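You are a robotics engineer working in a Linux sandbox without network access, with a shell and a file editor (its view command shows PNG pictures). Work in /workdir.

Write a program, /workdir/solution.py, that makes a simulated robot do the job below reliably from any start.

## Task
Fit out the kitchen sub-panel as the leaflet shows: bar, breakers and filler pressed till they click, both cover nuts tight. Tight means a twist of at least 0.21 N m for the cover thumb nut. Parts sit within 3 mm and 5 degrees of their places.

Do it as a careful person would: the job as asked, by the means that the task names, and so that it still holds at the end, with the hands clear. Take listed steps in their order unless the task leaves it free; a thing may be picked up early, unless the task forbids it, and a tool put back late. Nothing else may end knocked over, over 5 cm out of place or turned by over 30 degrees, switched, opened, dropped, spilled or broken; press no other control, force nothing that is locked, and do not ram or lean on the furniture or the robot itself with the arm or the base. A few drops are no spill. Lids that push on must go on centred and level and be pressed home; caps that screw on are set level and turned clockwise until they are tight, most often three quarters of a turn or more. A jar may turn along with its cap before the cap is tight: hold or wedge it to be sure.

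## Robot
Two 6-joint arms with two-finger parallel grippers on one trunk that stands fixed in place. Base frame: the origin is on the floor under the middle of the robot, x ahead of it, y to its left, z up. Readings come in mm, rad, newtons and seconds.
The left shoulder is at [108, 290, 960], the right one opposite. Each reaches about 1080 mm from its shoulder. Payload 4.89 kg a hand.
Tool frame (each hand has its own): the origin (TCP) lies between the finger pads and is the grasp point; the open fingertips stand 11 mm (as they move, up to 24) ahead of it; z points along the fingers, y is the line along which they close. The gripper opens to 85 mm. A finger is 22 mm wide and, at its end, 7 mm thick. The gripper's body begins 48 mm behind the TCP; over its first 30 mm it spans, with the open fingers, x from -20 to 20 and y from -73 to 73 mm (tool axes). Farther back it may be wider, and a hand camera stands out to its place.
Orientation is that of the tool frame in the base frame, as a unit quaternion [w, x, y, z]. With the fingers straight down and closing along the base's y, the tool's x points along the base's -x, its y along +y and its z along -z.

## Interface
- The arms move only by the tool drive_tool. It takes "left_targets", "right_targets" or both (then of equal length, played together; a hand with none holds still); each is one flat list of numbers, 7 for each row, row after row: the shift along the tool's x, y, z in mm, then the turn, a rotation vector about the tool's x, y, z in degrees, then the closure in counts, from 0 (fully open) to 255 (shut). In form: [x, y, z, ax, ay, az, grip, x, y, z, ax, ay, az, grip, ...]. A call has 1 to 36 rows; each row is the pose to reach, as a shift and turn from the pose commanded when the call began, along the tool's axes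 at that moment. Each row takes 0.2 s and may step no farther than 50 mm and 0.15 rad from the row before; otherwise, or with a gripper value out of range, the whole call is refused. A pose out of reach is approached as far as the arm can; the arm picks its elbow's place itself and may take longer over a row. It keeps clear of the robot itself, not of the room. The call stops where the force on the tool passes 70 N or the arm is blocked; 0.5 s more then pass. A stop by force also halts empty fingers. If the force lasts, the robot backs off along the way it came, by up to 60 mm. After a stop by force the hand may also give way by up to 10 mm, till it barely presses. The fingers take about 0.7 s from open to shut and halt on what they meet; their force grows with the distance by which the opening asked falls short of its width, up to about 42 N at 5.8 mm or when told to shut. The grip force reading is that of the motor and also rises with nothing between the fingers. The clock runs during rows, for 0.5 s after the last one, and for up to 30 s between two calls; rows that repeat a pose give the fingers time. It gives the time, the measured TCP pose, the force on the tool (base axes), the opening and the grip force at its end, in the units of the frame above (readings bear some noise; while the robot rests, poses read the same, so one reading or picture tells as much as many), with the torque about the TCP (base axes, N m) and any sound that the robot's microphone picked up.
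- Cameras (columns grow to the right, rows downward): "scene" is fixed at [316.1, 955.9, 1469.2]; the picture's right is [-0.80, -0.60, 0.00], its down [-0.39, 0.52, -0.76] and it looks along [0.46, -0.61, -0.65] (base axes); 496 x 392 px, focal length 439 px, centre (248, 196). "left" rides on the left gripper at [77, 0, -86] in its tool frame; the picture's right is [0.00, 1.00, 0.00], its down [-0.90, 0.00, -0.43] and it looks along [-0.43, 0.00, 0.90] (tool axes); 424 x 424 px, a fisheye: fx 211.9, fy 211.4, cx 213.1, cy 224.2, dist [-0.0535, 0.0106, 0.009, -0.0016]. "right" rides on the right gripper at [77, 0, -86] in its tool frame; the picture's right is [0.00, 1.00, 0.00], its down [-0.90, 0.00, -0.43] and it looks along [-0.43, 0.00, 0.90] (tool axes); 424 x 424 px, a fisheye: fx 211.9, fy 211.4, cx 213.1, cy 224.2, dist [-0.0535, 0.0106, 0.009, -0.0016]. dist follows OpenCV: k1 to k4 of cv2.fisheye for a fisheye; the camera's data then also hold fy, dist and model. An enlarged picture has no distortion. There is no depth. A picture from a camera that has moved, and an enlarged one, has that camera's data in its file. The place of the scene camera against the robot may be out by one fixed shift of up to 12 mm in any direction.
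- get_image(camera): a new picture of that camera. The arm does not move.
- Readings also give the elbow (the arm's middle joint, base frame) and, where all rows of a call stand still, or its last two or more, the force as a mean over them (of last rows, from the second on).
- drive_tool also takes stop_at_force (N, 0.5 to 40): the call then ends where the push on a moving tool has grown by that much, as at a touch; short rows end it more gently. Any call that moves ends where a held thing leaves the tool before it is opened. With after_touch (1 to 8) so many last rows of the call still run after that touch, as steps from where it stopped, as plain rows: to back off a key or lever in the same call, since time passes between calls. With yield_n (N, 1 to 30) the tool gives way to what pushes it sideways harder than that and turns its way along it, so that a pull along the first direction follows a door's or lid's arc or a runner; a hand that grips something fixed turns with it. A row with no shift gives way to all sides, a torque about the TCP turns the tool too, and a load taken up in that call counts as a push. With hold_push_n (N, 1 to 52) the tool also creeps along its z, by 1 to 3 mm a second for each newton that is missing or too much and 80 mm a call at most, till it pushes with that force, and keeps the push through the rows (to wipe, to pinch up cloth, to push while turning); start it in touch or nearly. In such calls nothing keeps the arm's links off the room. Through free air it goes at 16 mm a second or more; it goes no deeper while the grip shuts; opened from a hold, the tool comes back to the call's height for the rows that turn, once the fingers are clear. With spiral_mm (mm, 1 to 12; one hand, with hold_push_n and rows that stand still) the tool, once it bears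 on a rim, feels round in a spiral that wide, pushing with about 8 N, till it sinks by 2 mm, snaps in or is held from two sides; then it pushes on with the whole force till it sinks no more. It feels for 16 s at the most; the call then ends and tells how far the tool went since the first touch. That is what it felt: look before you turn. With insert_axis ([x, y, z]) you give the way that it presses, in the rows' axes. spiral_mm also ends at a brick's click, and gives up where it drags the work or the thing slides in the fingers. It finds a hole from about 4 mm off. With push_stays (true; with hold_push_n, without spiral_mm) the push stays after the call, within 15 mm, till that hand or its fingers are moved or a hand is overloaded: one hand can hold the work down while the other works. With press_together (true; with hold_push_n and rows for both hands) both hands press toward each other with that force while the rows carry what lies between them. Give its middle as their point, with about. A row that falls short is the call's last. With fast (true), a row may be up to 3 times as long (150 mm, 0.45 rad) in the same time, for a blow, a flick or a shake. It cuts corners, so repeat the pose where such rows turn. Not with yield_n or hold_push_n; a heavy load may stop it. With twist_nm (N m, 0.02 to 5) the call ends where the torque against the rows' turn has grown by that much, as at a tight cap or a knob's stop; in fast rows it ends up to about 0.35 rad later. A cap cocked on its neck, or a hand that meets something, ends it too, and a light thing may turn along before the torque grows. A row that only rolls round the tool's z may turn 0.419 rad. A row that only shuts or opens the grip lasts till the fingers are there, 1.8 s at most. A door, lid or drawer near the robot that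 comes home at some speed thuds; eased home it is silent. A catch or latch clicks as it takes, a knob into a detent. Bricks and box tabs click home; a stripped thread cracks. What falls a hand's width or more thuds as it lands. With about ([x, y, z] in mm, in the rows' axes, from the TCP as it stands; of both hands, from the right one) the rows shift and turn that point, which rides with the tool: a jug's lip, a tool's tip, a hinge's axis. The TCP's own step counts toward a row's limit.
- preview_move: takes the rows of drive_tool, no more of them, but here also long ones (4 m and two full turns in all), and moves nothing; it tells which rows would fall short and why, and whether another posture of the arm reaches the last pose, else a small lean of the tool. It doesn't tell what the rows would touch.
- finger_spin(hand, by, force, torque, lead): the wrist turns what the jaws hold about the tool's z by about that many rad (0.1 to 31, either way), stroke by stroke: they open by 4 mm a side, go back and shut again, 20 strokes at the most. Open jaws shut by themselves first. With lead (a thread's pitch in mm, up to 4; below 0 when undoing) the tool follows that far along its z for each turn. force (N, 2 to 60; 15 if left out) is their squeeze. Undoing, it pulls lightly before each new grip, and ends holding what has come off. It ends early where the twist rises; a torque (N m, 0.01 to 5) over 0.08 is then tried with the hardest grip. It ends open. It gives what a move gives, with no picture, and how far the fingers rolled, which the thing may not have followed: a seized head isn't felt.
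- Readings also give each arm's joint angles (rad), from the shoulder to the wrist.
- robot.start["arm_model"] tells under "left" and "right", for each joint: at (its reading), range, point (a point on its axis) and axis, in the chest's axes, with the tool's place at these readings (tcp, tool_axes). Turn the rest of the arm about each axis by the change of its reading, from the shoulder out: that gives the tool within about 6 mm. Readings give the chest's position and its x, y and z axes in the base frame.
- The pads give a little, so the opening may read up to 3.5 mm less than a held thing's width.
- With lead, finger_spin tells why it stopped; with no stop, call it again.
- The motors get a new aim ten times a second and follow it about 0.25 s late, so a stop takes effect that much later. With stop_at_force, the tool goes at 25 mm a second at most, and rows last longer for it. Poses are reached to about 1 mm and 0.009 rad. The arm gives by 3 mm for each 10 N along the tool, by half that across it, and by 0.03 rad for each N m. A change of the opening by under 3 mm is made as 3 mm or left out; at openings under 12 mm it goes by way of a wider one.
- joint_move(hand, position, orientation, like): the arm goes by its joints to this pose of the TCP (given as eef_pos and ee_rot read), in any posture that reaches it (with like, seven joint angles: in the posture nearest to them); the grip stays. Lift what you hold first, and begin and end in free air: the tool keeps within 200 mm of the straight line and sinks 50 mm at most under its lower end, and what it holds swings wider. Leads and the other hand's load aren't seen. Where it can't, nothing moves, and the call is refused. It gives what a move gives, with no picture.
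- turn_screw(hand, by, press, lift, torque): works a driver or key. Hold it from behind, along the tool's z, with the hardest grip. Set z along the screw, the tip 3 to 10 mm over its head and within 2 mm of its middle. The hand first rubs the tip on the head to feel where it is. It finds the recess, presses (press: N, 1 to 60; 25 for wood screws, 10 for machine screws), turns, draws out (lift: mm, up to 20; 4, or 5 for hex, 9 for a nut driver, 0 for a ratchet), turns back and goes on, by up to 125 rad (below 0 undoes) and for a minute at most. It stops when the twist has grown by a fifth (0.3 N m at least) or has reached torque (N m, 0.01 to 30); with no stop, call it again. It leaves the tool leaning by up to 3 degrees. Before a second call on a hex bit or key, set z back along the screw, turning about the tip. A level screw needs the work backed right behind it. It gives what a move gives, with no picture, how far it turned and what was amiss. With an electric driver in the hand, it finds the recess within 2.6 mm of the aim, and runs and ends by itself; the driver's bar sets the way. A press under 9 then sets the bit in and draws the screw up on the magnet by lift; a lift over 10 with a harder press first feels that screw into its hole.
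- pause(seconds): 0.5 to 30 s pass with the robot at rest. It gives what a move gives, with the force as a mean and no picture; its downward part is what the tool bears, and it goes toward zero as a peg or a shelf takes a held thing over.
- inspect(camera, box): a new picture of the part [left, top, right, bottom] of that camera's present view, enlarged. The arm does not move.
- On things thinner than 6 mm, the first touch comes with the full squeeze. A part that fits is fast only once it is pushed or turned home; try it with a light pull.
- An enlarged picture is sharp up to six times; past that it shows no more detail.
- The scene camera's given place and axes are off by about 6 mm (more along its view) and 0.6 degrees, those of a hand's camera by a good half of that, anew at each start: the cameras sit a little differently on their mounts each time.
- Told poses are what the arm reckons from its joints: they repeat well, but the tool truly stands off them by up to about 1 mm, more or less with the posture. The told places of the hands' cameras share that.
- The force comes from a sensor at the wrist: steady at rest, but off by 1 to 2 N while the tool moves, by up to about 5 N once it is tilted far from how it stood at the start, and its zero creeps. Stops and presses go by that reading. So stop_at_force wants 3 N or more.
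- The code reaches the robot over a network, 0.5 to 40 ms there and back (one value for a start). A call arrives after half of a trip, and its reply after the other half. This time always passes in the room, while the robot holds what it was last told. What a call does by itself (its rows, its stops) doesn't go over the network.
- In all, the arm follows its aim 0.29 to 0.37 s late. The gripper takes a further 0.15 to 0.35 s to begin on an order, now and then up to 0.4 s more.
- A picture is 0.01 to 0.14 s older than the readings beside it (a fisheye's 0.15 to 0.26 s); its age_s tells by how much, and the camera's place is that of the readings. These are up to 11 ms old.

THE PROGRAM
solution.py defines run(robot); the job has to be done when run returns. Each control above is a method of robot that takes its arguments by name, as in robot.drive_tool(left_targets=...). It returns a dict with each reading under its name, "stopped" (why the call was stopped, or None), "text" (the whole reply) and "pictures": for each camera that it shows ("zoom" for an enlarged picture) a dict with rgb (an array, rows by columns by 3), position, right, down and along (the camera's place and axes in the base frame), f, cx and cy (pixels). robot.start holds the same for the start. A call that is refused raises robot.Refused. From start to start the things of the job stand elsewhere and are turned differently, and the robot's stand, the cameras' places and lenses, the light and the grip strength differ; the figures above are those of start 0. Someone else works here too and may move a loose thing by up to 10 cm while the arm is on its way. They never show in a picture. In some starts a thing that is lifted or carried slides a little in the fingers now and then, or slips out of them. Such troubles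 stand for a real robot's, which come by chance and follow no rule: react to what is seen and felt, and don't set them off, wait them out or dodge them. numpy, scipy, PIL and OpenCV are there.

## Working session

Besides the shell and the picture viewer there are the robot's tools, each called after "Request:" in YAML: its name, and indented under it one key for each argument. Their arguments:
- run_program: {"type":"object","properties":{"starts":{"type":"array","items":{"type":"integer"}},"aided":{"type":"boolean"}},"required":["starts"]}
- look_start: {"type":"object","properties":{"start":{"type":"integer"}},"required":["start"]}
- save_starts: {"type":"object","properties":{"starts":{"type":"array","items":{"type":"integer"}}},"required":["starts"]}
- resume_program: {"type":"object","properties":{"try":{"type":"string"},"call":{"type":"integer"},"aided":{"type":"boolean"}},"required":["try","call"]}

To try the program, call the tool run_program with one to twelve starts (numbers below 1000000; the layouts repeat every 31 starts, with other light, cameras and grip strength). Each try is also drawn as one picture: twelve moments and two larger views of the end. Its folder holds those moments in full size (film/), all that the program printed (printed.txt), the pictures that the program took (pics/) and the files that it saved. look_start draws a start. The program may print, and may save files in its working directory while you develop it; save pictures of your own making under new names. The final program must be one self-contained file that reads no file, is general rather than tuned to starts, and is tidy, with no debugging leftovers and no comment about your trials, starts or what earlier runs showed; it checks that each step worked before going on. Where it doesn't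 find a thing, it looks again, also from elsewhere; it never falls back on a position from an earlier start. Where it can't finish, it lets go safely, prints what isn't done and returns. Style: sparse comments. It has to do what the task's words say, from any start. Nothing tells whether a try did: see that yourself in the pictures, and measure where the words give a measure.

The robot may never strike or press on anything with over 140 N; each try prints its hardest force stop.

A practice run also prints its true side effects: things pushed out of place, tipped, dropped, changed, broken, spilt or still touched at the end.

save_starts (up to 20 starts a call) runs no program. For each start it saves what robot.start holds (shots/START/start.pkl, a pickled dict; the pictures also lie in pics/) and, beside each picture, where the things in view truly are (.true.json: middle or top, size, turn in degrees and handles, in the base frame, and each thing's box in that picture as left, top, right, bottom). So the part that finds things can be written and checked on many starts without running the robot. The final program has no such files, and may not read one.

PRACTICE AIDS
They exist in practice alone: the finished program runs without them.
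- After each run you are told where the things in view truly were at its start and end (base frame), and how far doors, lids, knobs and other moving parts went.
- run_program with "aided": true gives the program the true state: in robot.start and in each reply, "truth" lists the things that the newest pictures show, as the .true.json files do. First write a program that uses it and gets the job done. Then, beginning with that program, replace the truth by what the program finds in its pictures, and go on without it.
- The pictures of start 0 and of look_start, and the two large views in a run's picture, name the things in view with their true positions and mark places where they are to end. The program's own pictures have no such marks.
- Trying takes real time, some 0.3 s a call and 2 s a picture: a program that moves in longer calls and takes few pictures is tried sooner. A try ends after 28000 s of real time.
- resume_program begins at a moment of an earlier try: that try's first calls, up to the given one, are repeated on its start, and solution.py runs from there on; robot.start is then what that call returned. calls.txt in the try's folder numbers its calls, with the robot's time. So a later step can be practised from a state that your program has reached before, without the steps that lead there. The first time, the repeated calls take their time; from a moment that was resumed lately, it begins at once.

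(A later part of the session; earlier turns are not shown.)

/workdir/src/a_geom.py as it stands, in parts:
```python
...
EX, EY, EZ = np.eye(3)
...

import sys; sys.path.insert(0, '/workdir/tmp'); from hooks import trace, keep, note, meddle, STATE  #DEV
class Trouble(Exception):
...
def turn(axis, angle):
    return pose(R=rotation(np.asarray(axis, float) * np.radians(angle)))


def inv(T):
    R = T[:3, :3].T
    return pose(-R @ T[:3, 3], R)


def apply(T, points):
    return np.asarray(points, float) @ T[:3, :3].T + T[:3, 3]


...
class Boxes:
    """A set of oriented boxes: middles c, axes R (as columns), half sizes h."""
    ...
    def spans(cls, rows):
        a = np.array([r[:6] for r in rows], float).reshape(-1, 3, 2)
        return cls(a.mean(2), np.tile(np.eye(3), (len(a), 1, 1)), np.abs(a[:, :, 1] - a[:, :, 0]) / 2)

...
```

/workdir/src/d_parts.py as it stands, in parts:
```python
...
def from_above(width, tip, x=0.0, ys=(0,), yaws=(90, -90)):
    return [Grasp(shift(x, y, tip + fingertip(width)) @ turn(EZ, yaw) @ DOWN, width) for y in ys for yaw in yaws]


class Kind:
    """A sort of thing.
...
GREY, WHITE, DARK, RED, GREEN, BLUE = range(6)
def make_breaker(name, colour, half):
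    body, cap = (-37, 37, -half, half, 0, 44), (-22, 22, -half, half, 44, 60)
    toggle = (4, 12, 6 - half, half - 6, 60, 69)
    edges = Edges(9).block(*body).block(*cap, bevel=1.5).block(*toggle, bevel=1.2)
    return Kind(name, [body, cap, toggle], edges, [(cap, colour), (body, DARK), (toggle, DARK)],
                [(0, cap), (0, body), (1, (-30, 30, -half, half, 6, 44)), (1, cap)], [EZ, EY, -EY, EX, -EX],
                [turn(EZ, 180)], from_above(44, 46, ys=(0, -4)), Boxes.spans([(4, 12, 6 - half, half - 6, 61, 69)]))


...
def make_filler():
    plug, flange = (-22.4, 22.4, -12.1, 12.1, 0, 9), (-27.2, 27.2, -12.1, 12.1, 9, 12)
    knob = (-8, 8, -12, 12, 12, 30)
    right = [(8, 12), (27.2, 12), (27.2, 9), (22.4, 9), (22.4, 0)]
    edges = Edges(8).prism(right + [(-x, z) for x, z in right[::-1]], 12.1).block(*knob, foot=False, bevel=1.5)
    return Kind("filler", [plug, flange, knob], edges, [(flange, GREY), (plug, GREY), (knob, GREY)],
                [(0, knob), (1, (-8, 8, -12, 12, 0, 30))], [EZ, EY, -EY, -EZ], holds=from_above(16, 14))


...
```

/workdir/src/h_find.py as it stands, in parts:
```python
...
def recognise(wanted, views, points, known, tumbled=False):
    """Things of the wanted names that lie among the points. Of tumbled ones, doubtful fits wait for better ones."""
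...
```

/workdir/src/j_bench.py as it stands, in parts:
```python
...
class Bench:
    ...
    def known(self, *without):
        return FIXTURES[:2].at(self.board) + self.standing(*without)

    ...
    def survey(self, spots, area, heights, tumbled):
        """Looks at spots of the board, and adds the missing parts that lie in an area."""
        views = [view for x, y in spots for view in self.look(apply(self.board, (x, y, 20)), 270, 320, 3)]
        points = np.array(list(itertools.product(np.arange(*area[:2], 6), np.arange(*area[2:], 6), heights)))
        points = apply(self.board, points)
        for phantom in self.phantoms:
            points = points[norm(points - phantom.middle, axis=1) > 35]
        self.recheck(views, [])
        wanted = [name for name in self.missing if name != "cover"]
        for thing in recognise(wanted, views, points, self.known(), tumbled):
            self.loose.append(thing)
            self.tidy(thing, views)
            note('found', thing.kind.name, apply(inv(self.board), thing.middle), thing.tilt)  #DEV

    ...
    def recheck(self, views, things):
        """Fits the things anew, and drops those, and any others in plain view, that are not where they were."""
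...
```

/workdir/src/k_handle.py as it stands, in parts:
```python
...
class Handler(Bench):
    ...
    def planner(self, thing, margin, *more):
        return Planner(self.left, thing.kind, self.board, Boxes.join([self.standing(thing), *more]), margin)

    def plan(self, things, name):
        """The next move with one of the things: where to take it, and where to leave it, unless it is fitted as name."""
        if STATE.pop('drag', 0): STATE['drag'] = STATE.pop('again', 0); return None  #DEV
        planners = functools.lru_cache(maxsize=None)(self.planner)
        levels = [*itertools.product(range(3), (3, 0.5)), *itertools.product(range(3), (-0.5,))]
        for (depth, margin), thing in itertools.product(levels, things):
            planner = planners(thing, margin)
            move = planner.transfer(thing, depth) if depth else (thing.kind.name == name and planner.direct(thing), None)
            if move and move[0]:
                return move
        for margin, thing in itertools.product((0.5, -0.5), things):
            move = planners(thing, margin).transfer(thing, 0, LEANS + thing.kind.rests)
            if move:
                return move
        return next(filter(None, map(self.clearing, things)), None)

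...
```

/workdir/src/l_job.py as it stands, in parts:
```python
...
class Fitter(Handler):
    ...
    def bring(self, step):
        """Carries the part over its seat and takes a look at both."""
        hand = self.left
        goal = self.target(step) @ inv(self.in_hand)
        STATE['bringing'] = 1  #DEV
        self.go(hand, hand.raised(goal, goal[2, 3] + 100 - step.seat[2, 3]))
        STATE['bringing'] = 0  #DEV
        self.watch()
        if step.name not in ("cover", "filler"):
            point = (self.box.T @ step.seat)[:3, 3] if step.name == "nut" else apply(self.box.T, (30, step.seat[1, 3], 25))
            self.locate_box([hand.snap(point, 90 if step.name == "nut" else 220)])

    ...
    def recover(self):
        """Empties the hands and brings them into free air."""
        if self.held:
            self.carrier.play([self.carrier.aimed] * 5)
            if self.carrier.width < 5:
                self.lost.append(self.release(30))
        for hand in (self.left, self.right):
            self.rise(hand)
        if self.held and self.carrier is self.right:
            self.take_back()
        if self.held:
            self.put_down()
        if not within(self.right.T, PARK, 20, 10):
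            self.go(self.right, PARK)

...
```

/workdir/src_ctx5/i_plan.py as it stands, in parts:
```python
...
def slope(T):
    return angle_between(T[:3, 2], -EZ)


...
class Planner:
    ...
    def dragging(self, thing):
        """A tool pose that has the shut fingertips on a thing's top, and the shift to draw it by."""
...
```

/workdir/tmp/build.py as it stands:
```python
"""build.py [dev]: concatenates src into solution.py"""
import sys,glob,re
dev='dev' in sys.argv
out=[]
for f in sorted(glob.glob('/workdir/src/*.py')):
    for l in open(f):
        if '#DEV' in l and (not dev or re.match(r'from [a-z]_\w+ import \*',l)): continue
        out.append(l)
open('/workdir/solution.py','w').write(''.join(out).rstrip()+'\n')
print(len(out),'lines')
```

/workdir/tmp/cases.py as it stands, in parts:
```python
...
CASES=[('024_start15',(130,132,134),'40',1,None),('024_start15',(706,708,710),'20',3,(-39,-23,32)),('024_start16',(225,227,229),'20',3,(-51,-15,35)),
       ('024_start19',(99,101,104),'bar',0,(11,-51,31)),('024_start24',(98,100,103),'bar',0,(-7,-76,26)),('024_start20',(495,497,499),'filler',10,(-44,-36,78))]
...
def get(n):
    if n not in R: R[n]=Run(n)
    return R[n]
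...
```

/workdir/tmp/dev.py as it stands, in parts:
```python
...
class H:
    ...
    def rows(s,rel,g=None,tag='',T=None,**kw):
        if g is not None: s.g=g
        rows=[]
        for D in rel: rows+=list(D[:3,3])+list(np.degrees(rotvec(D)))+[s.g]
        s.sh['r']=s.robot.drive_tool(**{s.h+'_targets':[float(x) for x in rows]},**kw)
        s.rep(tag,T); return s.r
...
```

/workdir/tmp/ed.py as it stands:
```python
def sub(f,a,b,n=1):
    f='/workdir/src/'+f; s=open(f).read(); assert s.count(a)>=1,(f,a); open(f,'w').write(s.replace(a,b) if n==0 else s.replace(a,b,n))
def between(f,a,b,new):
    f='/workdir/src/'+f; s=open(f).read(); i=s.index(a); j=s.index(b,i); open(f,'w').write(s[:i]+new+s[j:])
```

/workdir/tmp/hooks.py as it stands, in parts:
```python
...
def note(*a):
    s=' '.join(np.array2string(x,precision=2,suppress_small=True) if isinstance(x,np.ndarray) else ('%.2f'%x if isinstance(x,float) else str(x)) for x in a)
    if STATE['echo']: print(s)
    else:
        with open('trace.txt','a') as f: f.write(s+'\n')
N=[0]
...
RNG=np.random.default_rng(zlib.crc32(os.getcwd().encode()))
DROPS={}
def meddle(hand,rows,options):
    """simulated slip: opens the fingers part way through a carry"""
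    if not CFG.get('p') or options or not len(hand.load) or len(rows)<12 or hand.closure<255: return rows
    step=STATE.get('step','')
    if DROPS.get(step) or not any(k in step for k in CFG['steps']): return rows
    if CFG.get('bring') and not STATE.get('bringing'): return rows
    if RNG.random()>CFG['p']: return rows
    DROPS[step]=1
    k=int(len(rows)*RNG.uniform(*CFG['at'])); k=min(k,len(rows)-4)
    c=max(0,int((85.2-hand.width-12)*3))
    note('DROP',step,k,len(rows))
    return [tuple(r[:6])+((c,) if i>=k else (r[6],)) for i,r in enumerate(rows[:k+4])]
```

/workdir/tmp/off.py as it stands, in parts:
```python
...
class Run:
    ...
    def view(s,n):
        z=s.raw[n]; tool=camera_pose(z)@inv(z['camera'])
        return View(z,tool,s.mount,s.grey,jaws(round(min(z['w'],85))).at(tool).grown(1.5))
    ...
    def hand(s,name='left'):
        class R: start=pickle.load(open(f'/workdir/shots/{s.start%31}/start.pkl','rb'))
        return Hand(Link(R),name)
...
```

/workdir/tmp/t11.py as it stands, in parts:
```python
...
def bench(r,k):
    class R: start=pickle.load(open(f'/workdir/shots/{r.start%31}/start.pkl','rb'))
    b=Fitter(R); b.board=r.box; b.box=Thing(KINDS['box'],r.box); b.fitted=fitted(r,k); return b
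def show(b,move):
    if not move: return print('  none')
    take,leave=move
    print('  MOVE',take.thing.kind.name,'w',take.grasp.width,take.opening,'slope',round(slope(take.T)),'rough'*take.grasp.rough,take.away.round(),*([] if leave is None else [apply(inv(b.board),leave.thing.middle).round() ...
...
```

```bash
cd /workdir/tmp; python3 - <<'E'
from ed import *
sub('d_parts.py','''    return Kind(name, [body, cap, toggle], edges, [(cap, colour), (body, DARK), (toggle, DARK)],
                [(0, cap), (0, body), (1, (-30, 30, -half, half, 6, 44)), (1, cap)], [EZ, EY, -EY, EX, -EX],
                [turn(EZ, 180)], from_above(44, 46, ys=(0, -4)), Boxes.spans([(4, 12, 6 - half, half - 6, 61, 69)]))
''','''    pinches = [(0, cap), (0, body), (1, (-30, 30, -half, half, 6, 44)), (1, cap), (2, (-22, 2, -half, half, 0, 60))]
    return Kind(name, [body, cap, toggle], edges, [(cap, colour), (body, DARK), (toggle, DARK)], pinches,
                [EZ, EY, -EY, EX, -EX], [turn(EZ, 180)], from_above(44, 46, ys=(0, -4)),
                Boxes.spans([(4, 12, 6 - half, half - 6, 61, 69)]))
''')
sub('d_parts.py','''[(0, knob), (1, (-8, 8, -12, 12, 0, 30))], [EZ''','''[(0, knob), (1, stem), (2, stem)], [EZ''')
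sub('d_parts.py','''    knob = (-8, 8, -12, 12, 12, 30)
''','''    knob, stem = (-8, 8, -12, 12, 12, 30), (-8, 8, -12, 12, 0, 30)
''')
E
cat > t12.py <<'E'
from t11 import *
c=CASES[2]
r=get(c[0]); views=[r.view(n) for n in c[1]]; b=bench(r,c[3])
pts=apply(r.box,np.array(list(itertools.product(np.arange(-100,100,6),np.arange(-160,160,6),(-3,6,15,27,39,52,66,84)))))
f=recognise([c[2]],views,pts,b.known(),True); b.loose=f; print(c[0],c[2],round(f[0].tilt))
t=time.time(); show(b,b.plan(f,c[2])); print('  %.1fs'%(time.time()-t))
t=time.time(); touch,move=b.planner(f[0],.5).dragging(f[0]); print(slope(touch),move[:3,3],'%.1fs'%(time.time()-t))
E
python3 t12.py; cat t_plan.py | head -50
```

```text
024_start16 20 90
  MOVE 20 w 60.0 68 slope 1  [ 0.  0. 60.] [-100. -325.   12.] 90
  1.6s
0.0 [2.5000000e+01 0.0000000e+00 1.5308085e-15] 0.4s
import sys,pickle,time,json;sys.path.insert(0,'/workdir/src');sys.path.insert(0,'/workdir/tmp')
from i_plan import *
class Rb: start=pickle.load(open('/workdir/shots/0/start.pkl','rb'))
link=Link(Rb); L=Hand(link,'left')
CAL=pickle.load(open('/workdir/tmp/box12.pkl','rb'))
for k in KINDS.values():
    t0=time.time(); print(k.name,len(pinch_grasps(k)),'%.1f'%(time.time()-t0),end='; ')
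print()
def desc(a,B):
    g=a.grasp; return 'w%d/%d s%d m%.2f up%d%s'%(g.width,a.opening,slope(a.T),g.merit,norm(a.away),' rough' if g.rough else '')
for d in sorted(CAL):
    if sys.argv[1:] and d[-2:] not in sys.argv[1:]: continue
    B=CAL[d][0]; things=[Thing(KINDS[n],T) for n,T in pickle.load(open('/workdir/tmp/found%s.pkl'%d[-2:],'rb'))]
    for t in things:
        if t.tilt<6: t.T=levelled(t.kind,t.T)
        elif t.kind.name=='nut': t.T=frame(t.T[:3,3],t.T[:3,2],cross(EZ,t.T[:3,2]))
    things.append(Thing(KINDS['cover'],B@shift(-46,293,12)@turn(EZ,90)))
    print('==',int(d[-2:])%31)
    for name in ['bar']+[n for n,_ in LEAFLET]+['cover','filler','nut','nut']:
        t0=time.time(); res=None
        for depth,margin in itertools.product((0,1,2),(3,.5)):
            for t in [t for t in things if t.kind.name==name]:
                P=Planner(L,t.kind,B,FIXTURES[2:].at(B)+KINDS['box'].solid.at(B)+Boxes.join(o.solid for o in things if o is not t),margin)
                res=P.direct(t) if depth==0 else P.transfer(t,depth)
                if res: break
            if res: break
        if not res: print('  ',name,'NONE','%.1fs'%(time.time()-t0))
        elif depth==0:
            if name=='bar' or margin<3: print('  ',name,margin,desc(res,B),'%.1fs'%(time.time()-t0))
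        else: print('  ',name,'d',depth,margin,desc(res[0],B),'->',desc(res[1],B),apply(inv(B),res[1].thing.middle).round(),'%.1fs'%(time.time()-t0))
        things.remove(t)
```

```bash
cd /workdir/tmp; python3 - <<'E'
from ed import *
s=open('hooks.py').read()
s=s[:s.index('def meddle(')]+'''def meddle(hand,rows,options):
    """simulated slip: opens the fingers part way through a carry"""
    if not CFG.get('p') or not len(hand.load) or len(rows)<10 or hand.closure<255: return rows
    step=STATE.get('step','')
    if DROPS.get(step,0)>=CFG.get('n',1) or not any(k in step for k in CFG['steps']): return rows
    if STATE.get('bringing') is not None and not options:
        B=np.linalg.inv(STATE['bringing'])@hand.aimed
        ks=[i for i,r in enumerate(rows[:-3]) if np.all(np.abs((B[:3,:3]@r[:3]+B[:3,3])[:2])<CFG.get('over',(115,175)))]
        p=CFG['p']
    elif options.get('stop_at_force')==5:
        ks=list(range(1,int(len(rows)*.6))); p=CFG.get('land',0); options.clear() if False else 0
    elif not options: ks=list(range(2,len(rows)-3)); p=CFG.get('else',0)
    else: return rows
    if not ks or RNG.random()>p: return rows
    DROPS[step]=DROPS.get(step,0)+1
    k=min(int(RNG.choice(ks)),26)
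    c=max(0,int((85.2-hand.width-12)*3))
    note('DROP',step,k,len(rows),options)
    STATE['dropped']=1
    return list(rows[:k+1])+[tuple(rows[k][:6])+(c,)]*5+[rows[k]]*4
'''
s=s.replace('''    N[0]+=1
    h=''','''    N[0]+=1
    if STATE.pop('dropped',0): r['stopped']='sim: the held thing left the tool'
    h=''')
s+='''def snapshot(bench,tag):
    with open('states.pkl','ab') as f:
        pickle.dump(dict(n=N[0],tag=tag,box=bench.box.T,loose=[(t.kind.name,t.T) for t in bench.loose],fitted=[(t.kind.name,t.T) for t in bench.fitted]),f)
'''
open('hooks.py','w').write(s)
sub('l_job.py',"STATE['bringing'] = 1  #DEV","STATE['bringing'] = self.box.T  #DEV")
sub('l_job.py',"        STATE['bringing'] = 0  #DEV\n","        STATE['bringing'] = None  #DEV\n")
sub('l_job.py',"""        \"\"\"Empties the hands and brings them into free air.\"\"\"
""","""        \"\"\"Empties the hands and brings them into free air.\"\"\"
        STATE['bringing'] = None  #DEV
""")
sub('a_geom.py','meddle, STATE','meddle, snapshot, STATE')
sub('j_bench.py','''        self.recheck(views, [])
        wanted''','''        snapshot(self, ('survey', len(views), area, heights, tumbled))  #DEV
        self.recheck(views, [])
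        wanted''')
sub('k_handle.py','''        if STATE.pop('drag', 0): STATE['drag'] = STATE.pop('again', 0); return None  #DEV
''','''        snapshot(self, ('plan', name, [self.loose.index(t) for t in things]))  #DEV
''')
E
cat a.txt
```

```text
023_start1 12 12 46s only old [] only new []
023_start10 12 12 41s only old [] only new []
023_start12 12 12 36s only old [] only new []
023_start13 12 12 45s only old [] only new []
```

```bash
cd /workdir; python3 - <<'E'
import json
c={}
for s in (62,63,64): c[s]=dict(p=.5,land=.1,steps=[''])
for s in (65,66,67): c[s]=dict(p=.6,land=.25,steps=['breaker'])
for s in (68,69,70): c[s]=dict(p=.8,n=2,land=.3,steps=['cover','filler','nut'])
for s in (71,72,73): c[s]=dict(p=.8,n=3,land=.3,steps=['bar','filler','cover'])
json.dump(c,open('tmp/meddle.json','w'))
E
python3 tmp/build.py dev; python3 -m pyflakes solution.py 2>/dev/null | head; sleep 330; cat tmp/a.txt
```

```text
2095 lines
023_start1 12 12 46s only old [] only new []
023_start10 12 12 41s only old [] only new []
023_start12 12 12 36s only old [] only new []
023_start13 12 12 45s only old [] only new []
023_start18 12 12 36s only old [] only new []
023_start23 12 12 45s only old [] only new []
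023_start3 12 12 42s only old [] only new []
023_start4 12 12 38s only old [] only new []
023_start5 12 12 38s only old [] only new []
023_start6 12 12 41s only old [] only new []
023_start7 12 12 38s only old [] only new []
023_start8 12 12 41s only old [] only new []
```

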